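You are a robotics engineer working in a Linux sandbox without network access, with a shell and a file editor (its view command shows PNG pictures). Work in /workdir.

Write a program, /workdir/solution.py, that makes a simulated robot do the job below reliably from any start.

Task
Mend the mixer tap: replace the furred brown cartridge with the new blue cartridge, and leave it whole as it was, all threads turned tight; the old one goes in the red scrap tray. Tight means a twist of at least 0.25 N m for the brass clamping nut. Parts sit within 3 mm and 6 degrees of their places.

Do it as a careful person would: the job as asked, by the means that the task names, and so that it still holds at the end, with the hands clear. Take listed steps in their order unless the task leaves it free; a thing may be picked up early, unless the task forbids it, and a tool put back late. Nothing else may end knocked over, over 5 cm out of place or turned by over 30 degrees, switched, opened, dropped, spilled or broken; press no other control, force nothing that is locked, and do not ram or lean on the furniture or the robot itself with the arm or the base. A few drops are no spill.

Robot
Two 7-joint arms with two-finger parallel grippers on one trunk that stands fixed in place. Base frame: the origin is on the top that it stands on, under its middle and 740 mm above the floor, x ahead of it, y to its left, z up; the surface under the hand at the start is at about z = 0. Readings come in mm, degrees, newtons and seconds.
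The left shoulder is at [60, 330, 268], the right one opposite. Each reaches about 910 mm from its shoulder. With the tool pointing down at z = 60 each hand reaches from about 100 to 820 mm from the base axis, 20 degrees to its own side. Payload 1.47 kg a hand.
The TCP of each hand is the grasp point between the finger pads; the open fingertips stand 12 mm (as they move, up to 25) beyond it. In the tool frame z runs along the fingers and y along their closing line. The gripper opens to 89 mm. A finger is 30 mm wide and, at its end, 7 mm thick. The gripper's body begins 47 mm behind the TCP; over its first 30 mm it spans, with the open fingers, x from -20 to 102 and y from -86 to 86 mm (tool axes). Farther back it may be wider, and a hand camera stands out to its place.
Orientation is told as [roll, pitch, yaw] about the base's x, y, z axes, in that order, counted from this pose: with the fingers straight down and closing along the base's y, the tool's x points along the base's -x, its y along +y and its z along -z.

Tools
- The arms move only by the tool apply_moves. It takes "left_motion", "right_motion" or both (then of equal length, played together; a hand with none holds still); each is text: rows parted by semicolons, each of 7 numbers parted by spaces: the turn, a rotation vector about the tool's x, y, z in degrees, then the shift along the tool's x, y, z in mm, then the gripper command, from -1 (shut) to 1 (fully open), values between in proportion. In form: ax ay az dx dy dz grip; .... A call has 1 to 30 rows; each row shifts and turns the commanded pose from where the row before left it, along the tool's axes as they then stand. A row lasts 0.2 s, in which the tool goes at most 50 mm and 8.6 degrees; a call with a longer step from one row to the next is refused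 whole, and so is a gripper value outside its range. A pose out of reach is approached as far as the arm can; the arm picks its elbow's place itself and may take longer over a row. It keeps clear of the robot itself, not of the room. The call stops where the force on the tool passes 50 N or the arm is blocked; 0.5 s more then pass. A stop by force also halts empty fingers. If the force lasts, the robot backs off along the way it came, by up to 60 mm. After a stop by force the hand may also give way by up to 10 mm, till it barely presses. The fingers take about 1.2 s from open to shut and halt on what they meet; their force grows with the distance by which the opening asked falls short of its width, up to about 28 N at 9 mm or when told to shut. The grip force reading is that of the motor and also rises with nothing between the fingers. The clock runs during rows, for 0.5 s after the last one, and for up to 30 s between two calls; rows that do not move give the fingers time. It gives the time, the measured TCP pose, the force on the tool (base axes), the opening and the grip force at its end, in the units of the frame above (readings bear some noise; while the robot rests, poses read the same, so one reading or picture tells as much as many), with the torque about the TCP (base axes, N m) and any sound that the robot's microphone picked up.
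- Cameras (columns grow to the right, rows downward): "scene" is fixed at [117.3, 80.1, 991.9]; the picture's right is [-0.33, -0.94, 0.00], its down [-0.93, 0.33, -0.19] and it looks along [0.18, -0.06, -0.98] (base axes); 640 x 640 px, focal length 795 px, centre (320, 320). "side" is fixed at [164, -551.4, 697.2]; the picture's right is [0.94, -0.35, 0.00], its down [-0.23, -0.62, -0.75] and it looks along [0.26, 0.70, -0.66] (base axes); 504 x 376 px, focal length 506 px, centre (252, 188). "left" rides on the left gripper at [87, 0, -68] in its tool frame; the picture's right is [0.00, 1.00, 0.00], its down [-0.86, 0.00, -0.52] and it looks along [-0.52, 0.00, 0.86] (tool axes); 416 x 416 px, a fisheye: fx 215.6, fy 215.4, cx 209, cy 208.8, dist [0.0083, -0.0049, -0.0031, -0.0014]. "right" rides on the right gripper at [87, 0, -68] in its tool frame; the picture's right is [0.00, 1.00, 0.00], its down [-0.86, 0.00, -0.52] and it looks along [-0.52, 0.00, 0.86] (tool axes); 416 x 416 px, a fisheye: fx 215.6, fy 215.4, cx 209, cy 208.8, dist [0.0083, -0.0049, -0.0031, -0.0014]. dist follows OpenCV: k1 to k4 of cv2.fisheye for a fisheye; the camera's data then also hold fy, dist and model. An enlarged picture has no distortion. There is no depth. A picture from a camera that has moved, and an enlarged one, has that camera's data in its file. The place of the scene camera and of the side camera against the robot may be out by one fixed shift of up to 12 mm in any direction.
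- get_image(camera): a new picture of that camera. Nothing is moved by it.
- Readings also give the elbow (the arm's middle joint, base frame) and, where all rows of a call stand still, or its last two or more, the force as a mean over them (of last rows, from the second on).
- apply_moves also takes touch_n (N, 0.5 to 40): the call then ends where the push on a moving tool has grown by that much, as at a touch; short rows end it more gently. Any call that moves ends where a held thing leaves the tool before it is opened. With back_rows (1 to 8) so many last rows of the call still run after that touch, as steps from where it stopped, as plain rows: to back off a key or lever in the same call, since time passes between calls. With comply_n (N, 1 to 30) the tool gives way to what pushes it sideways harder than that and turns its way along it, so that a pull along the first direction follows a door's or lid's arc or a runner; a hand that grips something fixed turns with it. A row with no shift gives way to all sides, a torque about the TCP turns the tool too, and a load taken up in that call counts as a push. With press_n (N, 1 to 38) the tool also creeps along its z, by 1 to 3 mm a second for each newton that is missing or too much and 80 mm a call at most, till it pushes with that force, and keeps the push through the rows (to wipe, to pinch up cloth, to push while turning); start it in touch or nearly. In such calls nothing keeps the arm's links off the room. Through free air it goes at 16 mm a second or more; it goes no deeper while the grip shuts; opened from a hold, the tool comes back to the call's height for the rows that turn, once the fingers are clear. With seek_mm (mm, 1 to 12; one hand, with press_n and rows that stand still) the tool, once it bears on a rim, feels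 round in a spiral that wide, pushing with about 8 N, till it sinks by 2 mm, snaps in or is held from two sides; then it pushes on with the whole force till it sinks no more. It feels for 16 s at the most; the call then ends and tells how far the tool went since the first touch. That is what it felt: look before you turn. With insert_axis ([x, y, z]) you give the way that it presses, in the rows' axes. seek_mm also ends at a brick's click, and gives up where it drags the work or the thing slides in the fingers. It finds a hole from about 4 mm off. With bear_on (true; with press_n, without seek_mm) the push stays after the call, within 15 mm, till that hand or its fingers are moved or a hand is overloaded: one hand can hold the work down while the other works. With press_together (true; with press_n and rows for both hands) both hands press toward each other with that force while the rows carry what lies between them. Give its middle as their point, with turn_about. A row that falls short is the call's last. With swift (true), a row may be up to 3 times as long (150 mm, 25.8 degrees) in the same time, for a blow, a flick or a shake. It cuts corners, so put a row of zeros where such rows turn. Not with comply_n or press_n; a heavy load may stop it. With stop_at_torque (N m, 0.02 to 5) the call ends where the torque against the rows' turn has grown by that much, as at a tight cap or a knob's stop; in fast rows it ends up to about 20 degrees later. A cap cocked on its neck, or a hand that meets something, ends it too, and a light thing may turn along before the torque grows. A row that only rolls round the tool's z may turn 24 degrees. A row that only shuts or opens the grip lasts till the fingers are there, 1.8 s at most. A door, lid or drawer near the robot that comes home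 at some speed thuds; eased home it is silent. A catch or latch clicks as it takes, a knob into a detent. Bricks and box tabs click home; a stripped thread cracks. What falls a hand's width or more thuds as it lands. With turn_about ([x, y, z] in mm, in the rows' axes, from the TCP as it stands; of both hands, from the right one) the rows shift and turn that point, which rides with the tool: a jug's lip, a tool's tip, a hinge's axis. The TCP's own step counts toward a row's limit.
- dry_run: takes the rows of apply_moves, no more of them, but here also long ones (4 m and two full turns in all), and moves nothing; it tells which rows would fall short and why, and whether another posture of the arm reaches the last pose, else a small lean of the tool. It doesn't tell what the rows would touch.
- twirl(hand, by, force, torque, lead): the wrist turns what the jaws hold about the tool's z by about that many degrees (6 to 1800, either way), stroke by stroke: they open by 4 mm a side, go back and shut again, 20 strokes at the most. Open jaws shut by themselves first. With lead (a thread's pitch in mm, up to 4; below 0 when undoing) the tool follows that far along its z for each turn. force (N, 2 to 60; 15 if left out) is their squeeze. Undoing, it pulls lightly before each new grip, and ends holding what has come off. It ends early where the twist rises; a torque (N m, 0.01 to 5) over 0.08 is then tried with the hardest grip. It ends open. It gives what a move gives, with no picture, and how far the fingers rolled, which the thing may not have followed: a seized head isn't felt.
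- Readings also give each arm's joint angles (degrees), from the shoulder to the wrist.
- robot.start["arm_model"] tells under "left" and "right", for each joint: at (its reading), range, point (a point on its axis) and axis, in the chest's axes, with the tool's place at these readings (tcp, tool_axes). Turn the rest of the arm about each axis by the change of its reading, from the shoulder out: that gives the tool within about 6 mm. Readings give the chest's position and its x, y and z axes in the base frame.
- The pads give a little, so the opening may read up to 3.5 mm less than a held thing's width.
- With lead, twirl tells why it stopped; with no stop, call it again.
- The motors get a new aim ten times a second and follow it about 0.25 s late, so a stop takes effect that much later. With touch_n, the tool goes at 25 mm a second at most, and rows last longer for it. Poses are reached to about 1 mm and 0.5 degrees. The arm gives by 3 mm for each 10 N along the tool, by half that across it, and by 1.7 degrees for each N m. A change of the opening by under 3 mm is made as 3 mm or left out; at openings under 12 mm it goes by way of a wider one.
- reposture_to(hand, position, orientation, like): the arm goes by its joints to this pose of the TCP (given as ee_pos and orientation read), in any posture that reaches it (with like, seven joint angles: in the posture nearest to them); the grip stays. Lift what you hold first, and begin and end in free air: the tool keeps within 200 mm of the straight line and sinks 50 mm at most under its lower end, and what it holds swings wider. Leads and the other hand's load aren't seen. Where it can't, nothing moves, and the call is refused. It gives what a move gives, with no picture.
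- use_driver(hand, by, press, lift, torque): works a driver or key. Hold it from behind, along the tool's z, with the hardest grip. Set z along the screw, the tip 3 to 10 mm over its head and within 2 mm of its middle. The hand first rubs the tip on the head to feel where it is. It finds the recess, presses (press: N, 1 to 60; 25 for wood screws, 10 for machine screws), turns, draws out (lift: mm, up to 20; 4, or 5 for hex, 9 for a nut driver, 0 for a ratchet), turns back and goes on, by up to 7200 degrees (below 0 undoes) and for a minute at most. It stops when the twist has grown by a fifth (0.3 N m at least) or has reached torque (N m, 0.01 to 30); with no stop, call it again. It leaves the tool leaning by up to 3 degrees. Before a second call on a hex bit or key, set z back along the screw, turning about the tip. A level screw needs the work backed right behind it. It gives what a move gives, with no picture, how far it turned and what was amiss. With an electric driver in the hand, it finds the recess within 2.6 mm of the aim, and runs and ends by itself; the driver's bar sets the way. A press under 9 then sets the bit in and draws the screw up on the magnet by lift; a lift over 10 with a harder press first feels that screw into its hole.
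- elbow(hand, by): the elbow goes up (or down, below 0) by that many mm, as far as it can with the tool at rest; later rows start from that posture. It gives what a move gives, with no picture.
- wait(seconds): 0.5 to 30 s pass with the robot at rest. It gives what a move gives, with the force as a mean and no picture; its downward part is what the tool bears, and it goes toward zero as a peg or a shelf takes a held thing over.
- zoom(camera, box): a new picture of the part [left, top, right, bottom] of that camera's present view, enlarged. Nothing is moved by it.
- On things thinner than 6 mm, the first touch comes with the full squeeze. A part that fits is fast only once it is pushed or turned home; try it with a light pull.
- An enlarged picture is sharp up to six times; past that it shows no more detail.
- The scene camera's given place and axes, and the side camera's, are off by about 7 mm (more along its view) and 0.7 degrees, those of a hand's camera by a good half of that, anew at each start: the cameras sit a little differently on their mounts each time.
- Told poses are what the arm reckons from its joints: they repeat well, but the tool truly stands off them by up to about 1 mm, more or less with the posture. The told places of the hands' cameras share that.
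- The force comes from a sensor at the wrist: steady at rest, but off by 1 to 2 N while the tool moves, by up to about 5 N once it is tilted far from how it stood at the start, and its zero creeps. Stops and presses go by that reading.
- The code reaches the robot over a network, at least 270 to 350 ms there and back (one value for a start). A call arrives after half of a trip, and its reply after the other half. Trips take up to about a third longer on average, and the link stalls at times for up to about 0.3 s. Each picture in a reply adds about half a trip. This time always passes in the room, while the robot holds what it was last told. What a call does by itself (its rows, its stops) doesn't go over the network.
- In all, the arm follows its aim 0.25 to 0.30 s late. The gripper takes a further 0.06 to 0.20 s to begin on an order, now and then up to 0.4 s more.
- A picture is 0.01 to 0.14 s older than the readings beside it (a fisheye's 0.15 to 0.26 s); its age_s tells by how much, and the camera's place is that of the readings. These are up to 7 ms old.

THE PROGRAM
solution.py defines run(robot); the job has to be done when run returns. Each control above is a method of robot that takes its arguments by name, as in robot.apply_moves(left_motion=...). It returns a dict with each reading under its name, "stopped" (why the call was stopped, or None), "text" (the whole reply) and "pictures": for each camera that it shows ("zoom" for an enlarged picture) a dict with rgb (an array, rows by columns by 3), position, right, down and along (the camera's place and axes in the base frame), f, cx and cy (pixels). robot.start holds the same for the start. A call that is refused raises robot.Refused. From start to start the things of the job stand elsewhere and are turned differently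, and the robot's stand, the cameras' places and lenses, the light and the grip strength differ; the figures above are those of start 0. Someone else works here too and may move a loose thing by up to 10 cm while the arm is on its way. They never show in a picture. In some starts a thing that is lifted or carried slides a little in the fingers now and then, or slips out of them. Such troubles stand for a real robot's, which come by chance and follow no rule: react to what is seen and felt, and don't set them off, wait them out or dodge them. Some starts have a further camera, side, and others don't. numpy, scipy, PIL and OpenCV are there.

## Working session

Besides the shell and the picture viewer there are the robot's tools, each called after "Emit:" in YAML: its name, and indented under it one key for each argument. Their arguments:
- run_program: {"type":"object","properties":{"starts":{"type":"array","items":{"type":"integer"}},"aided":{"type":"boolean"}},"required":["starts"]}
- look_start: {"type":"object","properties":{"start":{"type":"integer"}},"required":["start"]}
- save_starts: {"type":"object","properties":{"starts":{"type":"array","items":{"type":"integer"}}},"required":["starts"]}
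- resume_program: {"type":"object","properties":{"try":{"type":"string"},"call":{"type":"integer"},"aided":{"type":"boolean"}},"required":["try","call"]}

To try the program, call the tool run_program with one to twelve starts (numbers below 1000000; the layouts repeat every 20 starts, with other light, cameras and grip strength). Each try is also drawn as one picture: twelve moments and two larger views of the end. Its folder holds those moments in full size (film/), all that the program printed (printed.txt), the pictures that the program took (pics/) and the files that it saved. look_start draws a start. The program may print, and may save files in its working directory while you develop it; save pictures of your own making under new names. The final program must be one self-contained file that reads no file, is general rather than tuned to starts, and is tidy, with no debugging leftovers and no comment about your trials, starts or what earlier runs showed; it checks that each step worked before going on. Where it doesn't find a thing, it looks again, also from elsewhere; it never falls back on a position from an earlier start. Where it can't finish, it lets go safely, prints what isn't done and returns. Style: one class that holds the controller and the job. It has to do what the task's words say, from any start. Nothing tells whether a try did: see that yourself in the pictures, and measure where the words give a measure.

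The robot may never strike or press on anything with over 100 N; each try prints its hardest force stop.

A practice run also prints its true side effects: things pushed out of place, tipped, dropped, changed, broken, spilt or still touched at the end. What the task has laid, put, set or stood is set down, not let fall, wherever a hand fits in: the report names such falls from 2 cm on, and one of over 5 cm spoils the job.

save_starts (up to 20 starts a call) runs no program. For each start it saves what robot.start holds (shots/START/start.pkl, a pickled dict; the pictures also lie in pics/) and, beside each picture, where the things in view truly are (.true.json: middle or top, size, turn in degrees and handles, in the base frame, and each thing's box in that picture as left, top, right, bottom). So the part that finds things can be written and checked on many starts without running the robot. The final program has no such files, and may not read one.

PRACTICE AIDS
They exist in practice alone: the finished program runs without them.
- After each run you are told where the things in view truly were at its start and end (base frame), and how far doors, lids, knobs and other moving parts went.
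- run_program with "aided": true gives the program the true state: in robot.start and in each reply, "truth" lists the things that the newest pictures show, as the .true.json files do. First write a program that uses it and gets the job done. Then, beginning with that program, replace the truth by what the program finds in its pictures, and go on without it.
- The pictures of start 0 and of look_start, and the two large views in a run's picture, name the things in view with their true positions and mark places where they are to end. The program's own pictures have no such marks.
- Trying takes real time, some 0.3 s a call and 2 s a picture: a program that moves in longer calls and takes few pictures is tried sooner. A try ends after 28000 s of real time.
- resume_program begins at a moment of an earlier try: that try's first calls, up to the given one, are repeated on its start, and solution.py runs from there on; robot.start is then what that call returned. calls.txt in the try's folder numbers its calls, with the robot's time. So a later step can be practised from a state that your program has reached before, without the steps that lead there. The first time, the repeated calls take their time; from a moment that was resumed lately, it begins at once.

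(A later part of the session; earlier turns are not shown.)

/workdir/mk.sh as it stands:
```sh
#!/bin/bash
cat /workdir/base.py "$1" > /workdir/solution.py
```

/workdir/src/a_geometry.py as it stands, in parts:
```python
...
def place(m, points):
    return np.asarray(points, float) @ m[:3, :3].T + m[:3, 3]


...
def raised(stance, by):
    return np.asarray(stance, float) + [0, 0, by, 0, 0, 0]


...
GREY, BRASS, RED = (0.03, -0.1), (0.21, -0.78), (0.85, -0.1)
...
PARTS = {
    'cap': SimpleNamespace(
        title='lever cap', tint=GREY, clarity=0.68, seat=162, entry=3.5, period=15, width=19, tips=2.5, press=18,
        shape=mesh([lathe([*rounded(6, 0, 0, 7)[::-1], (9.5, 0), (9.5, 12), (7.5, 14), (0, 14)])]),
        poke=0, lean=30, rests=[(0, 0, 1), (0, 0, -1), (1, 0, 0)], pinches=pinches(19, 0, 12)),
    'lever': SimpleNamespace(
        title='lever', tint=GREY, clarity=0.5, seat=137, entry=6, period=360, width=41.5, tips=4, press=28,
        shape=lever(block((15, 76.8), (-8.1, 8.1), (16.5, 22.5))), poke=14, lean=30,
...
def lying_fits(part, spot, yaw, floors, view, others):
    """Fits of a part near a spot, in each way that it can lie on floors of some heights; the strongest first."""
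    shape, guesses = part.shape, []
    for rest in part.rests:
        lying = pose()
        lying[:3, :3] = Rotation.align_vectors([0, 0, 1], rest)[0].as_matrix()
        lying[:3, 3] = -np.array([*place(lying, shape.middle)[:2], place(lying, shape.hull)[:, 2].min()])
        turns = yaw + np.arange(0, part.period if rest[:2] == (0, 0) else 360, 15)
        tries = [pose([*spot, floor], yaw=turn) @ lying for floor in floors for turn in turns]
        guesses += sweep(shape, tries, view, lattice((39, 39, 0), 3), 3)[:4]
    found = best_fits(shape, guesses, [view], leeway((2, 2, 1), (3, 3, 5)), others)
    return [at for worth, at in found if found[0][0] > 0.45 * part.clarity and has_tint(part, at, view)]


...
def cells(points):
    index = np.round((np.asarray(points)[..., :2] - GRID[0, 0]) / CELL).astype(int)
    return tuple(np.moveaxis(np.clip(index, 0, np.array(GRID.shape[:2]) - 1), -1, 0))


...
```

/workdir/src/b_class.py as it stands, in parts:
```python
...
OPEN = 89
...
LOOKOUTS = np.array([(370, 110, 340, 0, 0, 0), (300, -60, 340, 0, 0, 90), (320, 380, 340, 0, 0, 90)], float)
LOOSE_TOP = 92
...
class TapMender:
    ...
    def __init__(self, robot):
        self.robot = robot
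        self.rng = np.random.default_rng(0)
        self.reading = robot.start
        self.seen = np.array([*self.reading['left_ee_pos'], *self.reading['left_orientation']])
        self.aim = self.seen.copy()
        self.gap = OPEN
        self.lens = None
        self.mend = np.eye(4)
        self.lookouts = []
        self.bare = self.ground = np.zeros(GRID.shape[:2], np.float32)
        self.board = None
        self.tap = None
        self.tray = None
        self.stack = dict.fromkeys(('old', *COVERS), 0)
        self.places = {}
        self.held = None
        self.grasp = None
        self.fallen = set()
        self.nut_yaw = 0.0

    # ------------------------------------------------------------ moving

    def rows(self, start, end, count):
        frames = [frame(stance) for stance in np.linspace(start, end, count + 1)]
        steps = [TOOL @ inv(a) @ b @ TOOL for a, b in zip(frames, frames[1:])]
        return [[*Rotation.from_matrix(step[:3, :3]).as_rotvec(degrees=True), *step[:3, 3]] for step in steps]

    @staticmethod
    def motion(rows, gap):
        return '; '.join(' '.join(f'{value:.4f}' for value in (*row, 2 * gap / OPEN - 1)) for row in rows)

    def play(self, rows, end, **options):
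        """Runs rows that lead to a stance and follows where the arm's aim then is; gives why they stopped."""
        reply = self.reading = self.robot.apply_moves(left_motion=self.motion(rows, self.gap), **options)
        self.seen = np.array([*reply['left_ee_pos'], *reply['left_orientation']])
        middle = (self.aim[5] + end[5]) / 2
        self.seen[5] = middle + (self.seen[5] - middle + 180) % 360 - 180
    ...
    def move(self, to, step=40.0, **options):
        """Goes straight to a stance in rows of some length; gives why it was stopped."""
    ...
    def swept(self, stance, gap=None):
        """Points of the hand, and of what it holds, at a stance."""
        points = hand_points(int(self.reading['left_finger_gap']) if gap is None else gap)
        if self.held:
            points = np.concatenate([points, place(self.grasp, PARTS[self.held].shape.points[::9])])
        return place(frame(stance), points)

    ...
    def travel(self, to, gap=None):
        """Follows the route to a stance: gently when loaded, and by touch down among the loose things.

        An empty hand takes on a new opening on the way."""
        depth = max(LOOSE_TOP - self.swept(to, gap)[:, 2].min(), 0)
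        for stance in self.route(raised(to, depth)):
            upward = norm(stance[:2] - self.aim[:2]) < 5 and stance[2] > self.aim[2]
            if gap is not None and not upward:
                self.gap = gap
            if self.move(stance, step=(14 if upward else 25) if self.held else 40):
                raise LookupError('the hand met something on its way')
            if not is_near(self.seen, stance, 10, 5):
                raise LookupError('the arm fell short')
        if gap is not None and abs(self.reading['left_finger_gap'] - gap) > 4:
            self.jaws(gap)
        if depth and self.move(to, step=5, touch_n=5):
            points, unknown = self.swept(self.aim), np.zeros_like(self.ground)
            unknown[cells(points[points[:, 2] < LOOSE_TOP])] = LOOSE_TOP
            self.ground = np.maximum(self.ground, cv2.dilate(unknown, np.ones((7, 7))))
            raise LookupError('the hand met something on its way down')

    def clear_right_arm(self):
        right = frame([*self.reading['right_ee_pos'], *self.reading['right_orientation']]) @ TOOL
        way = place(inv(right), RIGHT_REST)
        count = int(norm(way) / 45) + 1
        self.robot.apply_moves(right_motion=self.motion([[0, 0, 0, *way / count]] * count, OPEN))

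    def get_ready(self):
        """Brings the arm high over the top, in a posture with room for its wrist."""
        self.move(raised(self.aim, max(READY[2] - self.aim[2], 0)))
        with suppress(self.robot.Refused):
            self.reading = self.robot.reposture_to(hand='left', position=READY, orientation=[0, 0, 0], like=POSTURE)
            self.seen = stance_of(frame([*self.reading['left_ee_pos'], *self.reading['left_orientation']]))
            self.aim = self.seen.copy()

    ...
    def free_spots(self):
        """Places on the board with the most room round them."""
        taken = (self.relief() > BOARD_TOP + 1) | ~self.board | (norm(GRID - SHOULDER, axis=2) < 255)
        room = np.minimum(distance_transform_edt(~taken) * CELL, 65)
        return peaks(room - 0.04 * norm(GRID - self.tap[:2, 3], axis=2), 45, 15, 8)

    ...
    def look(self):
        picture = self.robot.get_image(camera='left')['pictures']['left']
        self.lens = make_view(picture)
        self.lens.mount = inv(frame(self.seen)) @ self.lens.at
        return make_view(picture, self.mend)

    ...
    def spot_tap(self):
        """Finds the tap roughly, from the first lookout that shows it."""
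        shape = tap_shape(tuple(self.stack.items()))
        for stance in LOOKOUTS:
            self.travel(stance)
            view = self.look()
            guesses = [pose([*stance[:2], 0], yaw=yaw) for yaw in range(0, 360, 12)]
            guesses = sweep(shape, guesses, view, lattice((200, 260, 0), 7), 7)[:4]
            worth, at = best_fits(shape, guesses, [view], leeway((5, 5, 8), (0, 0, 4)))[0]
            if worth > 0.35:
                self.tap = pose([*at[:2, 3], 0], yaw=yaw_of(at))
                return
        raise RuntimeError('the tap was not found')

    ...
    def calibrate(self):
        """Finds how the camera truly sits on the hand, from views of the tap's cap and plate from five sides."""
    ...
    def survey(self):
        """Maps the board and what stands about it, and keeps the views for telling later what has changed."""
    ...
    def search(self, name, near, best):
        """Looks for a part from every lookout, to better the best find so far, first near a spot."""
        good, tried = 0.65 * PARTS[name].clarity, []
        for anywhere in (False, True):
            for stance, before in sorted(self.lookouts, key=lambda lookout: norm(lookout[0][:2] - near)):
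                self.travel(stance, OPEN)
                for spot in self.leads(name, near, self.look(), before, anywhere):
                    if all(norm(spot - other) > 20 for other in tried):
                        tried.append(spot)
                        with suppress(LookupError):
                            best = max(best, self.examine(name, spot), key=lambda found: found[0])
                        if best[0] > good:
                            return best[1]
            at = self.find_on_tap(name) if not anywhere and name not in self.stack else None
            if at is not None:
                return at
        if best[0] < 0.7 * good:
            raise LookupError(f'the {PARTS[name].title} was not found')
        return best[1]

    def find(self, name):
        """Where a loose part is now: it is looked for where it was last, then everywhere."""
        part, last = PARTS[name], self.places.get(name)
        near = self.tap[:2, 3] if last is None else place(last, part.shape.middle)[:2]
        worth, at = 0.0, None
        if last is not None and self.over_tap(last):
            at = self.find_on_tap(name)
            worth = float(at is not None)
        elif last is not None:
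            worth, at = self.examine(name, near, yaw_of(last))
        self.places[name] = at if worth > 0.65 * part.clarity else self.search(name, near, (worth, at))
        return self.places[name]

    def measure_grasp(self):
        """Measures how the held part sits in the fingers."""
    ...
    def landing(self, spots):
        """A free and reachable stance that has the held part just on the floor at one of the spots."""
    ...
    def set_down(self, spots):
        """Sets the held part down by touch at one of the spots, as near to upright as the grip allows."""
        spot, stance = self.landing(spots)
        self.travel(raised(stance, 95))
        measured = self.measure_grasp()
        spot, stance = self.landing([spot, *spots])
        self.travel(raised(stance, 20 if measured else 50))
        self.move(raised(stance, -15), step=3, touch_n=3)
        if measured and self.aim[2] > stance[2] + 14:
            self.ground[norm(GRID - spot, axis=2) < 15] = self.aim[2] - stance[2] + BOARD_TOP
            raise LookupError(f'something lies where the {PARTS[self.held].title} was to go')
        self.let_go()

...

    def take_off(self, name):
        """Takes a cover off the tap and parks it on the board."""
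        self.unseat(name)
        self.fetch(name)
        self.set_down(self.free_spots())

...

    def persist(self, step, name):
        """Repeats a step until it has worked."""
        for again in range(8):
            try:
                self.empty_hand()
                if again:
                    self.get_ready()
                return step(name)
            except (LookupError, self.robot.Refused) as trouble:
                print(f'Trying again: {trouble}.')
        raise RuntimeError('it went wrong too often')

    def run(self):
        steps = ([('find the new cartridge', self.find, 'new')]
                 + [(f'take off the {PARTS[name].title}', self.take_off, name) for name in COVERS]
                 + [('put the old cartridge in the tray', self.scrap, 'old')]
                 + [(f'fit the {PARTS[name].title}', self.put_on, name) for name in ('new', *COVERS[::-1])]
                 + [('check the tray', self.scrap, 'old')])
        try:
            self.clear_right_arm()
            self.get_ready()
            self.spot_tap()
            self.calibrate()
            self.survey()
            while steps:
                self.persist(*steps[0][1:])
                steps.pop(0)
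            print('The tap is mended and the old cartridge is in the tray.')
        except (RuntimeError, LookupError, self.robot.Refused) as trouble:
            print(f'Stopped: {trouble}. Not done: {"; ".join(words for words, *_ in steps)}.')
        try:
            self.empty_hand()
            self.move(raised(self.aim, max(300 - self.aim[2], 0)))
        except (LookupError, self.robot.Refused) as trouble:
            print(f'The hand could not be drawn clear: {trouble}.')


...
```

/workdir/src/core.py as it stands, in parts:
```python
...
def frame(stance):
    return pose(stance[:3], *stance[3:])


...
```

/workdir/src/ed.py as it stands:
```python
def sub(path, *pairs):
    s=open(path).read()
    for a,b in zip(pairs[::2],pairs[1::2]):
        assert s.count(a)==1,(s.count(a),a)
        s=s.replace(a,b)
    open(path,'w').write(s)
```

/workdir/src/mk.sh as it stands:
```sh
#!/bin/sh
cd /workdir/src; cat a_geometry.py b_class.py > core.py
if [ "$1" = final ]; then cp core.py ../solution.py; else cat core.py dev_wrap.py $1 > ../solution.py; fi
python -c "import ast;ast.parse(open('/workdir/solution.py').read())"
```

```bash
cd /workdir/src; python - <<'E'
from ed import sub
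sub('b_class.py', '''            points, unknown = self.swept(self.aim), np.zeros_like(self.ground)
            unknown[cells(points[points[:, 2] < LOOSE_TOP])] = LOOSE_TOP
            self.ground = np.maximum(self.ground, cv2.dilate(unknown, np.ones((7, 7))))
''', '',
'''        measured = self.measure_grasp()
        spot, stance = self.landing([spot, *spots])
        self.travel(raised(stance, 20 if measured else 50))
        self.move(raised(stance, -15), step=3, touch_n=3)
        if measured and self.aim[2] > stance[2] + 14:
''', '''        doubt = 45
        if self.measure_grasp():
            with suppress(LookupError):
                (spot, stance), doubt = self.landing([spot, *spots]), 14
        self.travel(raised(stance, 95))
        if not self.move(raised(stance, doubt + 6), step=5, touch_n=5):
            self.move(raised(stance, -15), step=3, touch_n=3)
        if self.aim[2] > stance[2] + doubt:
''',
"45, 15, 8)", "45, 15, 16)",
"        good, tried = 0.65 * PARTS[name].clarity, []", "        good, tried = 0.75 * PARTS[name].clarity, []",
"        if best[0] < 0.7 * good:", "        if best[0] < 0.6 * good:",
'''        self.places[name] = at if worth > 0.65 * part.clarity else self.search(name, near, (worth, at))
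''', '''        moved = at is None or norm(place(at, part.shape.middle)[:2] - near) > 15
        sure = worth > (0.75 if moved else 0.65) * part.clarity
        self.places[name] = at if sure else self.search(name, near, (worth, at))
''')
sub('a_geometry.py', "title='lever', tint=GREY, clarity=0.5,", "title='lever', tint=GREY, clarity=0.6,")
E
cat m_test1.py
```

```text
X0 = {0: 374.3, 1: 381.5, 2: 369.7, 3: 397.5, 4: 314.2, 6: 306.3, 8: 360.7, 9: 375.2, 10: 321.7, 11: 351.8, 13: 366.6, 19: 383.0}
PLAN = {0: 'S1', 1: 'S2', 2: 'S3', 3: ['cap', 'lever'], 4: ['new', 'lever'], 6: ['lever', 'dome'], 8: ['cap', 'nut'], 9: ['ring', 'nut'], 10: ['cap', 'dome'], 11: ['lever', 'nut'], 19: ['new', 'cap', 'lever'], 13: ['lever', 'dome']}
_best_lean = best_lean
FLIP = [False]
def best_lean(part, grasp, width):
    if not FLIP[0]: return _best_lean(part, grasp, width)
    F = pose(roll=180)
    return _best_lean(SimpleNamespace(shape=SimpleNamespace(hull=place(F, part.shape.hull), middle=place(F, part.shape.middle)), lean=12), grasp @ F, width)


def tumble(job, name, rng):
    spy = job.robot
    def invert(name):
        FLIP[0] = True
        try: job.pick_up(name); job.set_down(job.free_spots())
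        finally: FLIP[0] = False
    def drop(name):
        job.fetch(name); spy.say('== FETCHED', name)
        spot = job.free_spots()[0]
        for yaw in (135, 180, 90, 225, 45):
            st = np.array([*spot, 0, 0, rng.uniform(35, 70), yaw]); st[2] = 10 + rng.uniform(50, 90) - job.swept(st)[:, 2].min()
            if headroom(job.swept(st, 89), job.relief()) > 10 and job.reaches(st): break
        job.travel(st); job.let_loose(); job.jaws(89); spy.wait(seconds=2); spy.say('== DROPPED', name, spy.truth[name]['centre'], spy.truth[name]['tilt'])
    if name not in ('new', 'ring'):
        for k in range(2): job.persist(invert, name); spy.say('== INVERT', name, spy.truth[name]['centre'], spy.truth[name]['tilt'])
    else: job.persist(drop, name)
    job.persist(drop, name)
    job.persist(job.take_off, name); spy.say('== PARKED', name, spy.truth[name]['centre'], spy.truth[name]['tilt'])


def offsets(job, name, mode):
    part = PARTS[name]; job.fetch(name); top = job.stack_top(); spy = job.robot
    for aside in ((1.3, 0), (0, -1.3), (-1.3, 0), (0, 2.2), (-2.2, 0)):
        job.travel(job.seat_stance(name, top + 25)); job.measure_grasp(); job.measure_tap()
        shift = np.array([*aside, 0, 0, 0, 0]); seated = job.seat_stance(name, part.seat) + shift
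        job.move(job.seat_stance(name, top + 5) + shift, step=12); e = job.seen[:2] - seated[:2] + aside
        job.move(raised(seated, -4), step=3, touch_n=4); h = [job.aim[2] - seated[2]]
        if h[0] > part.entry:
            if mode == 'S1': job.play([[0] * 6] * 5, job.aim, press_n=8)
            if mode == 'S2': job.play([[0] * 6] * 5, job.aim, press_n=6, comply_n=2)
            if mode == 'S3': job.move(raised(seated, -4), step=1.5, touch_n=12)
            h.append(job.aim[2] - seated[2]); F = job.reading['left_force']
            if h[1] < h[0] - 3 and h[1] > part.entry: job.move(raised(job.aim, -h[1] - 4), step=3, touch_n=4); h.append(job.aim[2] - seated[2])
            h = (np.array(h), F, 'moved', job.seen[:2] - seated[:2], 'ori', job.seen[3:] - seated[3:], 'tilt', spy.truth[name]['tilt'])
        spy.say('== OFFSET', mode, name, e, h)
        job.move(raised(job.aim, 8), step=3)
    job.set_down(job.free_spots())


def MAIN(job):
    plan = PLAN[min(X0, key=lambda s: abs(X0[s] - job.aim[0]))]; rng = np.random.default_rng(int(job.aim[0] * 10))
    job.get_ready(); job.spot_tap(); job.calibrate(); job.survey(); job.find('new')
    for name in ('new', *COVERS, 'old'):
        if not plan: break
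        job.unseat(name)
        try:
            if isinstance(plan, str):
                if name != 'new': job.persist(lambda n: offsets(job, n, plan), name)
            elif name in plan: plan.remove(name); tumble(job, name, rng)
            elif name != 'new': job.persist(job.take_off, name)
        except RuntimeError: print('GAVE UP', name)
    job.move(raised(job.aim, 100))
```

```bash
cd /workdir/src; python - <<'E'
from ed import sub
sub('b_class.py', '''        for stance in LOOKOUTS:
            self.travel(stance)
            self.lookouts.append((stance, self.look()))
''', '''        self.lookouts = []
        for stance in LOOKOUTS:
            self.travel(stance)
            self.lookouts.append((stance, self.look()))
''',
'''    def take_off(self, name):
''', '''    def prepare(self):
        """Makes room for the left arm and learns the scene."""
        self.clear_right_arm()
        self.get_ready()
        self.spot_tap()
        self.calibrate()
        self.survey()

    def take_off(self, name):
''',
"    def persist(self, step, name):", "    def persist(self, step, *names):",
"                return step(name)", "                return step(*names)",
"        steps = ([('find the new cartridge', self.find, 'new')]", "        steps = ([('find the tap', self.prepare), ('find the new cartridge', self.find, 'new')]",
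'''            self.clear_right_arm()
            self.get_ready()
            self.spot_tap()
            self.calibrate()
            self.survey()
            while steps:''', '''            while steps:''',
"        except (RuntimeError, LookupError, self.robot.Refused) as trouble:", "        except Exception as trouble:",
'''        right = frame([*self.reading['right_ee_pos']''', '''        right = frame([*self.reading['right_ee_pos']''')
E
./mk.sh final; awk 'length>120{print FILENAME": "FNR}' core.py; python - <<'E'
import ast,re
src=open('/workdir/solution.py').read(); t=ast.parse(src)
names=[n.name for n in ast.walk(t) if isinstance(n,ast.FunctionDef)]+[a.asname or a.name for n in ast.walk(t) if isinstance(n,(ast.Import,ast.ImportFrom)) for a in n.names]+[x.id for n in t.body if isinstance(n,ast.Assign) for tg in n.targets for x in ast.walk(tg) if isinstance(x,ast.Name)]
for n in names:
    if len(re.findall(r'\b'+re.escape(n)+r'\b',src))<2: print('unused',n)
for f in ast.walk(t):
    if isinstance(f,ast.FunctionDef):
        used={x.id for x in ast.walk(f) if isinstance(x,ast.Name) and isinstance(x.ctx,ast.Load)}
        for a in f.args.args:
            if a.arg not in used: print('arg',f.name,a.arg)
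        for x in ast.walk(f):
            if isinstance(x,ast.Name) and isinstance(x.ctx,ast.Store) and x.id not in used and x.id!='_': print('var',f.name,x.id)
E
```

```text
unused __init__
var lying_fits worth
arg rows self
```

```bash
cd /workdir/src; python - <<'E'
from ed import sub
sub('a_geometry.py', "    return [at for worth, at in found if found", "    return [at for _, at in found if found")
sub('b_class.py', "    def rows(self, start, end, count):", "    @staticmethod\n    def rows(start, end, count):",
'''        self.robot.apply_moves(right_motion=self.motion([[0, 0, 0, *way / count]] * count, OPEN))
''', '''        self.reading = self.robot.apply_moves(right_motion=self.motion([[0, 0, 0, *way / count]] * count, OPEN))
        if self.reading['stopped']:
            raise LookupError('the right arm was stopped on its way')
''')
E
./mk.sh final; awk 'length>120{print FILENAME": "FNR}' core.py; cp ../solution.py /workdir/src/final_v1.py
```

```text
(no output)
```

Emit:
run_program:
  starts: [112,113,114,115,105,116,117,119,108,103,102,107]

```text
start 112: the program ran to its end; ended at 772 s after 409 calls; force stops 0; side effects: none; picture: runs/028_start112/film.png
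truly, at the start (base frame, mm): new blue cartridge middle [210.0, -12.0, 49.0], turned 117.0 degrees; yellow limit ring middle [305.0, 135.0, 129.0], turned -90.0 degrees; chrome dome cover middle [305.0, 135.0, 102.0], turned -90.0 degrees; chrome tap lever middle [276.0, 135.0, 152.0], turned -90.0 degrees; black lever cap middle [305.0, 135.0, 169.0], turned -90.0 degrees; red scrap tray top [330.0, -127.0, 14.0], turned -90.0 degrees; red scrap tray middle [330.0, -127.0, 25.0], turned -90.0 degrees; teal work t-shirt middle [361.0, 594.0, 46.0], its own corners (two of the hem, then the upper outer ends) [[404.0, 692.0, 2.0], [385.0, 660.0, 1.0], [321.0, 691.0, 31.0], [335.0, 690.0, 4.0]], the middle of its top edge [339.0, 535.0, 79.0], 12% lying open; tap body middle [281.0, 135.0, 52.0], turned -90.0 degrees; tap leaflet middle [607.0, 120.0, 133.0], turned -92.0 degrees; tap service board middle [340.0, 135.0, 5.0], turned -90.0 degrees; orange towel middle [342.0, -319.0, 23.0], its own corners [[318.0, -363.0, 3.0], [451.0, -435.0, 11.0], [455.0, -369.0, 25.0], [205.0, -308.0, 3.0]], 26% lying open
truly, at the end (base frame, mm): new blue cartridge middle [303.0, 135.0, 113.0], turned -91.0 degrees; yellow limit ring middle [304.0, 135.0, 129.0], turned -91.0 degrees; chrome dome cover middle [305.0, 135.0, 102.0], turned -82.0 degrees; chrome tap lever middle [276.0, 135.0, 152.0], turned -90.0 degrees; black lever cap middle [305.0, 135.0, 169.0], turned -105.0 degrees; furred brown cartridge middle [331.0, -126.0, 53.0], turned -75.0 degrees; red scrap tray top [330.0, -127.0, 14.0], turned -90.0 degrees; red scrap tray middle [330.0, -127.0, 25.0], turned -90.0 degrees; orange towel middle [342.0, -319.0, 23.0], its own corners [[318.0, -363.0, 3.0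], [451.0, -435.0, 11.0], [455.0, -369.0, 25.0], [205.0, -308.0, 3.0]], 26% lying open; tap body middle [281.0, 135.0, 52.0], turned -90.0 degrees; tap service board middle [340.0, 135.0, 5.0], turned -90.0 degrees; tap leaflet middle [607.0, 120.0, 133.0], turned -92.0 degrees
The tap is mended and the old cartridge is in the tray.

start 113: the program ran to its end; ended at 756 s after 423 calls; force stops 0; side effects: none; picture: runs/028_start113/film.png
truly, at the start (base frame, mm): new blue cartridge middle [307.0, 35.0, 49.0], turned 30.0 degrees; yellow limit ring middle [305.0, 135.0, 129.0], turned -90.0 degrees; chrome dome cover middle [305.0, 135.0, 102.0], turned -90.0 degrees; chrome tap lever middle [276.0, 135.0, 152.0], turned -90.0 degrees; black lever cap middle [305.0, 135.0, 169.0], turned -90.0 degrees; red scrap tray top [300.0, -120.0, 14.0], turned -34.0 degrees; tap body middle [281.0, 135.0, 52.0], turned -90.0 degrees; tap leaflet middle [598.0, 172.0, 133.0], turned -90.0 degrees; tap service board middle [340.0, 135.0, 5.0], turned -90.0 degrees; red scrap tray middle [300.0, -120.0, 25.0], turned -34.0 degrees; teal work t-shirt middle [361.0, 594.0, 46.0], its own corners (two of the hem, then the upper outer ends) [[404.0, 692.0, 2.0], [385.0, 660.0, 1.0], [321.0, 690.0, 31.0], [336.0, 690.0, 4.0]], the middle of its top edge [339.0, 535.0, 79.0], 12% lying open
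truly, at the end (base frame, mm): new blue cartridge middle [303.0, 134.0, 113.0], turned -91.0 degrees; yellow limit ring middle [304.0, 135.0, 129.0], turned -75.0 degrees; chrome dome cover middle [305.0, 135.0, 102.0], turned -92.0 degrees; chrome tap lever middle [276.0, 135.0, 152.0], turned -91.0 degrees; black lever cap middle [305.0, 135.0, 169.0], turned -104.0 degrees; furred brown cartridge middle [301.0, -119.0, 53.0], turned -75.0 degrees; red scrap tray top [300.0, -120.0, 14.0], turned -34.0 degrees; red scrap tray middle [300.0, -120.0, 25.0], turned -34.0 degrees; orange towel middle [342.0, -320.0, 23.0], its own corners [[318.0, -364.0, 3.0], [451.0, -435.0, 11.0], [455.0, -369.0, 25.0], [205.0, -308.0, 3.0]], 26% lying open; tap body middle [281.0, 135.0, 52.0], turned -91.0 degrees; tap service board middle [340.0, 135.0, 5.0], turned -90.0 degrees
Trying again: the limit ring slipped out of the fingers.
The tap is mended and the old cartridge is in the tray.

start 114: the program ran to its end; ended at 921 s after 519 calls; force stops 0; side effects: none; picture: runs/028_start114/film.png
truly, at the start (base frame, mm): new blue cartridge middle [294.0, 35.0, 49.0], turned -153.0 degrees; yellow limit ring middle [305.0, 135.0, 129.0], turned -90.0 degrees; chrome dome cover middle [305.0, 135.0, 102.0], turned -90.0 degrees; chrome tap lever middle [276.0, 135.0, 152.0], turned -90.0 degrees; black lever cap middle [305.0, 135.0, 169.0], turned -90.0 degrees; red scrap tray top [330.0, -127.0, 14.0], turned -90.0 degrees; red scrap tray middle [330.0, -127.0, 25.0], turned -90.0 degrees; tap body middle [281.0, 135.0, 52.0], turned -90.0 degrees; tap leaflet middle [610.0, 104.0, 133.0], turned -89.0 degrees; tap service board middle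 [340.0, 135.0, 5.0], turned -90.0 degrees; orange towel middle [342.0, -320.0, 23.0], its own corners [[318.0, -364.0, 3.0], [451.0, -435.0, 11.0], [455.0, -369.0, 25.0], [205.0, -308.0, 3.0]], 26% lying open
truly, at the end (base frame, mm): new blue cartridge middle [305.0, 135.0, 113.0], turned -92.0 degrees; yellow limit ring middle [305.0, 135.0, 129.0], turned -91.0 degrees; chrome dome cover middle [306.0, 135.0, 102.0], turned -81.0 degrees; chrome tap lever middle [277.0, 135.0, 152.0], turned -90.0 degrees; black lever cap middle [306.0, 135.0, 169.0], turned 170.0 degrees; furred brown cartridge middle [332.0, -126.0, 53.0], turned -75.0 degrees; red scrap tray top [330.0, -127.0, 14.0], turned -90.0 degrees; red scrap tray middle [330.0, -127.0, 25.0], turned -90.0 degrees; orange towel middle [342.0, -320.0, 23.0], its own corners [[318.0, -364.0, 3.0], [451.0, -435.0, 11.0], [455.0, -369.0, 25.0], [205.0, -308.0, 3.0]], 26% lying open; tap body middle [282.0, 135.0, 52.0], turned -90.0 degrees; tap service board middle [340.0, 135.0, 5.0], turned -90.0 degrees; tap leaflet middle [610.0, 104.0, 133.0], turned -89.0 degrees
Trying again: the lever cap slipped out of the fingers.
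Trying again: the hand can't get at the lever cap.
Trying again: the lever cap slipped out of the fingers.
The tap is mended and the old cartridge is in the tray.

start 115: the program ran to its end; ended at 741 s after 400 calls; force stops 0; side effects: none; picture: runs/028_start115/film.png
truly, at the start (base frame, mm): new blue cartridge middle [203.0, -11.0, 49.0], turned -46.0 degrees; yellow limit ring middle [305.0, 185.0, 129.0], turned -90.0 degrees; chrome dome cover middle [305.0, 185.0, 102.0], turned -90.0 degrees; chrome tap lever middle [276.0, 185.0, 152.0], turned -90.0 degrees; black lever cap middle [305.0, 185.0, 169.0], turned -90.0 degrees; red scrap tray top [330.0, -77.0, 14.0], turned -90.0 degrees; tap body middle [281.0, 185.0, 52.0], turned -90.0 degrees; tap service board middle [340.0, 185.0, 5.0], turned -90.0 degrees; tap leaflet middle [615.0, 197.0, 133.0], turned -89.0 degrees; red scrap tray middle [330.0, -77.0, 25.0], turned -90.0 degrees; teal work t-shirt middle [361.0, 644.0, 46.0], its own corners (two of the hem, then the upper outer ends) [[404.0, 742.0, 2.0], [385.0, 710.0, 1.0], [321.0, 740.0, 31.0], [336.0, 740.0, 4.0]], the middle of its top edge [339.0, 585.0, 79.0], 12% lying open; orange towel middle [342.0, -270.0, 23.0], its own corners [[318.0, -314.0, 3.0], [451.0, -385.0, 11.0], [455.0, -319.0, 25.0], [205.0, -258.0, 3.0]], 26% lying open
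truly, at the end (base frame, mm): new blue cartridge middle [303.0, 184.0, 113.0], turned -90.0 degrees; yellow limit ring middle [305.0, 185.0, 129.0], turned -90.0 degrees; chrome dome cover middle [305.0, 185.0, 102.0], turned -91.0 degrees; chrome tap lever middle [276.0, 185.0, 152.0], turned -91.0 degrees; black lever cap middle [305.0, 184.0, 169.0], turned -92.0 degrees; furred brown cartridge middle [331.0, -76.0, 53.0], turned -75.0 degrees; red scrap tray top [330.0, -77.0, 14.0], turned -90.0 degrees; red scrap tray middle [330.0, -77.0, 25.0], turned -90.0 degrees; orange towel middle [342.0, -270.0, 23.0], its own corners [[318.0, -314.0, 3.0], [451.0, -385.0, 11.0], [455.0, -319.0, 25.0], [205.0, -258.0, 3.0]], 26% lying open; tap body middle [281.0, 185.0, 52.0], turned -90.0 degrees; tap service board middle [340.0, 185.0, 5.0], turned -90.0 degrees; tap leaflet middle [615.0, 197.0, 133.0], turned -89.0 degrees
The tap is mended and the old cartridge is in the tray.

start 105: the program ran to its end; ended at 726 s after 416 calls; force stops 0; side effects: none; picture: runs/028_start105/film.png
truly, at the start (base frame, mm): new blue cartridge middle [328.0, 78.0, 49.0], turned 58.0 degrees; yellow limit ring middle [305.0, 185.0, 129.0], turned -90.0 degrees; chrome dome cover middle [305.0, 185.0, 102.0], turned -90.0 degrees; chrome tap lever middle [276.0, 185.0, 152.0], turned -90.0 degrees; black lever cap middle [305.0, 185.0, 169.0], turned -90.0 degrees; red scrap tray top [191.0, -11.0, 13.0], turned 166.0 degrees; tap leaflet middle [612.0, 169.0, 133.0], turned -90.0 degrees; tap body middle [281.0, 185.0, 52.0], turned -90.0 degrees; teal work t-shirt middle [361.0, 644.0, 46.0], its own corners (two of the hem, then the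 upper outer ends) [[404.0, 742.0, 2.0], [385.0, 710.0, 1.0], [321.0, 740.0, 31.0], [336.0, 740.0, 4.0]], the middle of its top edge [339.0, 585.0, 79.0], 12% lying open; tap service board middle [340.0, 185.0, 5.0], turned -90.0 degrees; red scrap tray middle [190.0, -11.0, 24.0], turned 166.0 degrees; orange towel middle [342.0, -270.0, 23.0], its own corners [[318.0, -314.0, 3.0], [451.0, -385.0, 11.0], [455.0, -319.0, 25.0], [205.0, -258.0, 3.0]], 26% lying open
truly, at the end (base frame, mm): new blue cartridge middle [303.0, 185.0, 113.0], turned -91.0 degrees; yellow limit ring middle [305.0, 184.0, 129.0], turned -92.0 degrees; chrome dome cover middle [305.0, 185.0, 102.0], turned -92.0 degrees; chrome tap lever middle [276.0, 185.0, 152.0], turned -91.0 degrees; black lever cap middle [305.0, 185.0, 169.0], turned -129.0 degrees; furred brown cartridge middle [182.0, -10.0, 51.0], turned -78.0 degrees; red scrap tray top [190.0, -11.0, 13.0], turned 166.0 degrees; red scrap tray middle [189.0, -11.0, 24.0], turned 166.0 degrees; tap body middle [281.0, 185.0, 52.0], turned -90.0 degrees; tap service board middle [340.0, 185.0, 5.0], turned -90.0 degrees; orange towel middle [342.0, -270.0, 23.0], its own corners [[318.0, -314.0, 3.0], [451.0, -385.0, 11.0], [455.0, -319.0, 25.0], [205.0, -258.0, 3.0]], 26% lying open
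Trying again: the fingers missed the lever cap.
The tap is mended and the old cartridge is in the tray.

start 116: the program ran to its end; ended at 748 s after 425 calls; force stops 0; side effects: none; picture: runs/028_start116/film.png
truly, at the start (base frame, mm): new blue cartridge middle [279.0, 16.0, 49.0], turned 100.0 degrees; yellow limit ring middle [305.0, 135.0, 129.0], turned -90.0 degrees; chrome dome cover middle [305.0, 135.0, 102.0], turned -90.0 degrees; chrome tap lever middle [276.0, 135.0, 152.0], turned -90.0 degrees; black lever cap middle [305.0, 135.0, 169.0], turned -90.0 degrees; red scrap tray top [330.0, -127.0, 14.0], turned -90.0 degrees; tap body middle [281.0, 135.0, 52.0], turned -90.0 degrees; red scrap tray middle [330.0, -127.0, 25.0], turned -90.0 degrees; tap service board middle [340.0, 135.0, 5.0], turned -90.0 degrees; tap leaflet middle [610.0, 150.0, 133.0], turned -90.0 degrees; orange towel middle [342.0, -319.0, 23.0], its own corners [[318.0, -363.0, 3.0], [451.0, -435.0, 11.0], [455.0, -369.0, 25.0], [205.0, -308.0, 3.0]], 26% lying open; teal work t-shirt middle [361.0, 594.0, 46.0], its own corners (two of the hem, then the upper outer ends) [[404.0, 692.0, 2.0], [385.0, 660.0, 1.0], [321.0, 691.0, 31.0], [335.0, 690.0, 4.0]], the middle of its top edge [339.0, 535.0, 79.0], 12% lying open
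truly, at the end (base frame, mm): new blue cartridge middle [304.0, 135.0, 113.0], turned -91.0 degrees; yellow limit ring middle [305.0, 135.0, 129.0], turned -91.0 degrees; chrome dome cover middle [305.0, 135.0, 102.0], turned -88.0 degrees; chrome tap lever middle [277.0, 136.0, 152.0], turned -91.0 degrees; black lever cap middle [305.0, 135.0, 169.0], turned -89.0 degrees; furred brown cartridge middle [332.0, -126.0, 53.0], turned -75.0 degrees; red scrap tray top [330.0, -127.0, 14.0], turned -90.0 degrees; red scrap tray middle [330.0, -127.0, 25.0], turned -90.0 degrees; orange towel middle [342.0, -319.0, 23.0], its own corners [[318.0, -363.0, 3.0], [451.0, -435.0, 11.0], [455.0, -369.0, 25.0], [205.0, -308.0, 3.0]], 26% lying open; tap body middle [282.0, 135.0, 52.0], turned -90.0 degrees; tap service board middle [340.0, 135.0, 5.0], turned -90.0 degrees; tap leaflet middle [610.0, 150.0, 133.0], turned -90.0 degrees
Trying again: the fingers missed the clamping nut.
The tap is mended and the old cartridge is in the tray.

start 117: the program ran to its end; ended at 887 s after 497 calls; force stops 0; side effects: none; picture: runs/028_start117/film.png
truly, at the start (base frame, mm): new blue cartridge middle [269.0, -32.0, 49.0], turned -108.0 degrees; yellow limit ring middle [255.0, 85.0, 129.0], turned -90.0 degrees; chrome dome cover middle [255.0, 85.0, 102.0], turned -90.0 degrees; chrome tap lever middle [226.0, 85.0, 152.0], turned -90.0 degrees; black lever cap middle [255.0, 85.0, 169.0], turned -90.0 degrees; red scrap tray top [128.0, -73.0, 11.0], turned -100.0 degrees; tap leaflet middle [557.0, 58.0, 133.0], turned -89.0 degrees; tap body middle [231.0, 85.0, 52.0], turned -90.0 degrees; tap service board middle [290.0, 85.0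, 5.0], turned -90.0 degrees; red scrap tray middle [127.0, -73.0, 22.0], turned -100.0 degrees; teal work t-shirt middle [311.0, 544.0, 46.0], its own corners (two of the hem, then the upper outer ends) [[354.0, 642.0, 2.0], [335.0, 610.0, 1.0], [271.0, 641.0, 31.0], [285.0, 640.0, 4.0]], the middle of its top edge [289.0, 485.0, 79.0], 12% lying open; orange towel middle [292.0, -369.0, 23.0], its own corners [[268.0, -413.0, 3.0], [401.0, -485.0, 11.0], [405.0, -419.0, 25.0], [155.0, -358.0, 3.0]], 26% lying open
truly, at the end (base frame, mm): new blue cartridge middle [253.0, 84.0, 113.0], turned -91.0 degrees; yellow limit ring middle [255.0, 85.0, 129.0], turned -92.0 degrees; chrome dome cover middle [255.0, 84.0, 102.0], turned -92.0 degrees; chrome tap lever middle [226.0, 85.0, 152.0], turned -91.0 degrees; black lever cap middle [255.0, 84.0, 169.0], turned -90.0 degrees; furred brown cartridge middle [120.0, -72.0, 50.0], turned -83.0 degrees; red scrap tray top [127.0, -73.0, 11.0], turned -99.0 degrees; red scrap tray middle [126.0, -73.0, 22.0], turned -99.0 degrees; tap body middle [231.0, 85.0, 52.0], turned -91.0 degrees; tap service board middle [290.0, 85.0, 5.0], turned -90.0 degrees; orange towel middle [292.0, -369.0, 23.0], its own corners [[268.0, -413.0, 3.0], [401.0, -485.0, 11.0], [405.0, -419.0, 25.0], [155.0, -358.0, 3.0]], 26% lying open
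Trying again: the fingers missed the lever.
Trying again: the lever slipped out of the fingers.
The tap is mended and the old cartridge is in the tray.

start 119: the program ran to its end; ended at 845 s after 461 calls; force stops 0; side effects: none; picture: runs/028_start119/film.png
truly, at the start (base frame, mm): new blue cartridge middle [132.0, 31.0, 16.0], turned 90.0 degrees; yellow limit ring middle [305.0, 135.0, 129.0], turned -90.0 degrees; chrome dome cover middle [305.0, 135.0, 102.0], turned -90.0 degrees; chrome tap lever middle [276.0, 135.0, 152.0], turned -90.0 degrees; black lever cap middle [305.0, 135.0, 169.0], turned -90.0 degrees; red scrap tray top [326.0, -91.0, 14.0], turned -105.0 degrees; tap leaflet middle [608.0, 218.0, 133.0], turned -93.0 degrees; red scrap tray middle [326.0, -91.0, 25.0], turned -105.0 degrees; tap body middle [281.0, 135.0, 52.0], turned -90.0 degrees; tap service board middle [340.0, 135.0, 5.0], turned -90.0 degrees; teal work t-shirt middle [361.0, 594.0, 46.0], its own corners (two of the hem, then the upper outer ends) [[404.0, 692.0, 2.0], [385.0, 660.0, 1.0], [321.0, 691.0, 31.0], [335.0, 690.0, 4.0]], the middle of its top edge [339.0, 535.0, 79.0], 12% lying open; orange towel middle [342.0, -319.0, 23.0], its own corners [[318.0, -363.0, 3.0], [451.0, -435.0, 11.0], [455.0, -369.0, 25.0], [205.0, -308.0, 3.0]], 26% lying open
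truly, at the end (base frame, mm): new blue cartridge middle [304.0, 135.0, 113.0], turned -91.0 degrees; yellow limit ring middle [306.0, 134.0, 129.0], turned -89.0 degrees; chrome dome cover middle [305.0, 135.0, 102.0], turned -91.0 degrees; chrome tap lever middle [277.0, 135.0, 152.0], turned -90.0 degrees; black lever cap middle [305.0, 135.0, 169.0], turned -87.0 degrees; furred brown cartridge middle [326.0, -88.0, 53.0], turned -74.0 degrees; red scrap tray top [326.0, -91.0, 14.0], turned -105.0 degrees; red scrap tray middle [326.0, -91.0, 25.0], turned -105.0 degrees; tap body middle [282.0, 135.0, 52.0], turned -90.0 degrees; orange towel middle [342.0, -319.0, 23.0], its own corners [[318.0, -363.0, 3.0], [451.0, -435.0, 11.0], [455.0, -369.0, 25.0], [205.0, -308.0, 3.0]], 26% lying open; tap service board middle [340.0, 135.0, 5.0], turned -90.0 degrees
The tap is mended and the old cartridge is in the tray.

start 108: the program ran to its end; ended at 705 s after 392 calls; force stops 0; side effects: none; picture: runs/028_start108/film.png
truly, at the start (base frame, mm): new blue cartridge middle [313.0, 71.0, 49.0], turned 96.0 degrees; yellow limit ring middle [305.0, 185.0, 129.0], turned -90.0 degrees; chrome dome cover middle [305.0, 185.0, 102.0], turned -90.0 degrees; chrome tap lever middle [276.0, 185.0, 152.0], turned -90.0 degrees; black lever cap middle [305.0, 185.0, 169.0], turned -90.0 degrees; red scrap tray top [330.0, -77.0, 14.0], turned -90.0 degrees; tap leaflet middle [605.0, 175.0, 133.0], turned -90.0 degrees; teal work t-shirt middle [361.0, 644.0, 46.0], its own corners (two of the hem, then the upper outer ends) [[404.0, 742.0, 2.0], [385.0, 710.0, 1.0], [321.0, 741.0, 31.0], [335.0, 740.0, 4.0]], the middle of its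 top edge [339.0, 585.0, 79.0], 12% lying open; red scrap tray middle [330.0, -77.0, 25.0], turned -90.0 degrees; tap body middle [281.0, 185.0, 52.0], turned -90.0 degrees; tap service board middle [340.0, 185.0, 5.0], turned -90.0 degrees; orange towel middle [342.0, -269.0, 23.0], its own corners [[318.0, -313.0, 3.0], [451.0, -385.0, 11.0], [455.0, -319.0, 25.0], [205.0, -258.0, 3.0]], 26% lying open
truly, at the end (base frame, mm): new blue cartridge middle [303.0, 185.0, 113.0], turned -90.0 degrees; yellow limit ring middle [306.0, 185.0, 129.0], turned -90.0 degrees; chrome dome cover middle [305.0, 185.0, 102.0], turned -89.0 degrees; chrome tap lever middle [277.0, 185.0, 152.0], turned -89.0 degrees; black lever cap middle [305.0, 185.0, 169.0], turned -89.0 degrees; furred brown cartridge middle [331.0, -76.0, 53.0], turned -75.0 degrees; red scrap tray top [330.0, -77.0, 14.0], turned -90.0 degrees; red scrap tray middle [330.0, -77.0, 25.0], turned -90.0 degrees; orange towel middle [342.0, -269.0, 23.0], its own corners [[318.0, -313.0, 3.0], [451.0, -385.0, 11.0], [455.0, -319.0, 25.0], [205.0, -258.0, 3.0]], 26% lying open; tap body middle [282.0, 185.0, 52.0], turned -90.0 degrees; tap service board middle [340.0, 185.0, 5.0], turned -90.0 degrees; tap leaflet middle [605.0, 175.0, 133.0], turned -90.0 degrees
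The tap is mended and the old cartridge is in the tray.

start 103: the program ran to its end; ended at 3149 s after 1919 calls; force stops 0; side effects: none; picture: runs/028_start103/film.png
truly, at the start (base frame, mm): new blue cartridge middle [245.0, -106.0, 49.0], turned 60.0 degrees; yellow limit ring middle [255.0, 85.0, 129.0], turned -90.0 degrees; chrome dome cover middle [255.0, 85.0, 102.0], turned -90.0 degrees; chrome tap lever middle [226.0, 85.0, 152.0], turned -90.0 degrees; black lever cap middle [255.0, 85.0, 169.0], turned -90.0 degrees; red scrap tray top [121.0, -68.0, 11.0], turned 75.0 degrees; tap leaflet middle [549.0, 64.0, 133.0], turned -92.0 degrees; tap body middle [231.0, 85.0, 52.0], turned -90.0 degrees; tap service board middle [290.0, 85.0, 5.0], turned -90.0 degrees; red scrap tray middle [119.0, -68.0, 22.0], turned 75.0 degrees; orange towel middle [292.0, -369.0, 23.0], its own corners [[268.0, -413.0, 3.0], [401.0, -485.0, 11.0], [405.0, -419.0, 25.0], [155.0, -358.0, 3.0]], 26% lying open; teal work t-shirt middle [311.0, 544.0, 46.0], its own corners (two of the hem, then the upper outer ends) [[354.0, 642.0, 2.0], [335.0, 610.0, 1.0], [271.0, 641.0, 31.0], [285.0, 640.0, 4.0]], the middle of its top edge [289.0, 485.0, 79.0], 12% lying open
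truly, at the end (base frame, mm): new blue cartridge middle [254.0, 85.0, 113.0], turned -86.0 degrees; yellow limit ring middle [230.0, -84.0, 16.0], turned -102.0 degrees; brass clamping nut middle [255.0, 85.0, 100.0], turned -91.0 degrees; chrome dome cover middle [255.0, 85.0, 102.0], turned -75.0 degrees; chrome tap lever middle [361.0, 193.0, 26.0], turned -90.0 degrees; black lever cap middle [302.0, -47.0, 17.0], turned -90.0 degrees; furred brown cartridge middle [95.0, -69.0, 47.0], turned -64.0 degrees; red scrap tray top [112.0, -68.0, 10.0], turned 80.0 degrees; red scrap tray middle [111.0, -68.0, 21.0], turned 80.0 degrees; tap body middle [232.0, 84.0, 52.0], turned -87.0 degrees; tap service board middle [291.0, 85.0, 5.0], turned -90.0 degrees; orange towel middle [292.0, -369.0, 23.0], its own corners [[268.0, -413.0, 3.0], [401.0, -485.0, 11.0], [405.0, -419.0, 25.0], [155.0, -358.0, 3.0]], 26% lying open; tap leaflet middle [549.0, 64.0, 133.0], turned -92.0 degrees
Trying again: the dome cover slipped out of the fingers.
Trying again: the new cartridge would not go on.
Trying again: the clamping nut would not go on.
Trying again: the clamping nut would not go on.
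Trying again: the clamping nut would not go on.
Trying again: the clamping nut would not go on.
Trying again: the dome cover would not go on.
Trying again: the limit ring would not go on.
Trying again: the limit ring would not go on.
Trying again: the limit ring would not go on.
Trying again: the limit ring would not go on.
Trying again: the limit ring would not go on.
Trying again: the limit ring would not go on.
Trying again: the limit ring would not go on.
Trying again: the limit ring would not go on.
Stopped: it went wrong too often. Not done: fit the limit ring; fit the lever; fit the lever cap; check the tray.

start 102: the program ran to its end; ended at 760 s after 434 calls; force stops 0; side effects: none; picture: runs/028_start102/film.png
truly, at the start (base frame, mm): new blue cartridge middle [308.0, 26.0, 49.0], turned 30.0 degrees; yellow limit ring middle [305.0, 185.0, 129.0], turned -90.0 degrees; chrome dome cover middle [305.0, 185.0, 102.0], turned -90.0 degrees; chrome tap lever middle [276.0, 185.0, 152.0], turned -90.0 degrees; black lever cap middle [305.0, 185.0, 169.0], turned -90.0 degrees; red scrap tray top [181.0, -19.0, 12.0], turned -62.0 degrees; tap leaflet middle [598.0, 186.0, 133.0], turned -90.0 degrees; tap body middle [281.0, 185.0, 52.0], turned -90.0 degrees; tap service board middle [340.0, 185.0, 5.0], turned -90.0 degrees; teal work t-shirt middle [361.0, 644.0, 46.0], its own corners (two of the hem, then the upper outer ends) [[404.0, 742.0, 2.0], [385.0, 710.0, 1.0], [321.0, 740.0, 31.0], [336.0, 740.0, 4.0]], the middle of its top edge [339.0, 585.0, 79.0], 12% lying open; orange towel middle [342.0, -270.0, 23.0], its own corners [[318.0, -314.0, 3.0], [451.0, -385.0, 11.0], [455.0, -319.0, 25.0], [205.0, -258.0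, 3.0]], 26% lying open; red scrap tray middle [179.0, -19.0, 23.0], turned -62.0 degrees
truly, at the end (base frame, mm): new blue cartridge middle [303.0, 184.0, 113.0], turned -90.0 degrees; yellow limit ring middle [305.0, 184.0, 129.0], turned -90.0 degrees; chrome dome cover middle [305.0, 185.0, 102.0], turned -90.0 degrees; chrome tap lever middle [276.0, 185.0, 152.0], turned -91.0 degrees; black lever cap middle [305.0, 185.0, 169.0], turned -93.0 degrees; furred brown cartridge middle [173.0, -17.0, 50.0], turned -79.0 degrees; red scrap tray top [180.0, -19.0, 12.0], turned -63.0 degrees; red scrap tray middle [178.0, -19.0, 23.0], turned -63.0 degrees; tap body middle [281.0, 185.0, 52.0], turned -91.0 degrees; tap service board middle [340.0, 185.0, 5.0], turned -90.0 degrees; orange towel middle [342.0, -270.0, 23.0], its own corners [[318.0, -314.0, 3.0], [451.0, -385.0, 11.0], [455.0, -319.0, 25.0], [205.0, -258.0, 3.0]], 26% lying open
The tap is mended and the old cartridge is in the tray.

start 107: the program ran to its end; ended at 773 s after 429 calls; force stops 0; side effects: none; picture: runs/028_start107/film.png
truly, at the start (base frame, mm): new blue cartridge middle [278.0, -66.0, 49.0], turned -102.0 degrees; yellow limit ring middle [255.0, 85.0, 129.0], turned -90.0 degrees; chrome dome cover middle [255.0, 85.0, 102.0], turned -90.0 degrees; chrome tap lever middle [226.0, 85.0, 152.0], turned -90.0 degrees; black lever cap middle [255.0, 85.0, 169.0], turned -90.0 degrees; red scrap tray top [174.0, -88.0, 14.0], turned -33.0 degrees; tap body middle [231.0, 85.0, 52.0], turned -90.0 degrees; tap leaflet middle [562.0, 137.0, 133.0], turned -91.0 degrees; red scrap tray middle [174.0, -88.0, 25.0], turned -33.0 degrees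; tap service board middle [290.0, 85.0, 5.0], turned -90.0 degrees; orange towel middle [292.0, -369.0, 23.0], its own corners [[268.0, -413.0, 3.0], [401.0, -485.0, 11.0], [405.0, -419.0, 25.0], [155.0, -358.0, 3.0]], 26% lying open
truly, at the end (base frame, mm): new blue cartridge middle [254.0, 85.0, 113.0], turned -89.0 degrees; yellow limit ring middle [255.0, 85.0, 129.0], turned -91.0 degrees; chrome dome cover middle [255.0, 85.0, 102.0], turned -89.0 degrees; chrome tap lever middle [227.0, 85.0, 152.0], turned -91.0 degrees; black lever cap middle [255.0, 85.0, 169.0], turned -97.0 degrees; furred brown cartridge middle [174.0, -87.0, 53.0], turned -62.0 degrees; red scrap tray top [174.0, -88.0, 14.0], turned -33.0 degrees; red scrap tray middle [174.0, -88.0, 25.0], turned -33.0 degrees; tap body middle [232.0, 85.0, 52.0], turned -90.0 degrees; tap service board middle [290.0, 85.0, 5.0], turned -90.0 degrees; orange towel middle [292.0, -369.0, 23.0], its own corners [[268.0, -413.0, 3.0], [401.0, -485.0, 11.0], [405.0, -419.0, 25.0], [155.0, -358.0, 3.0]], 26% lying open
The tap is mended and the old cartridge is in the tray.
```

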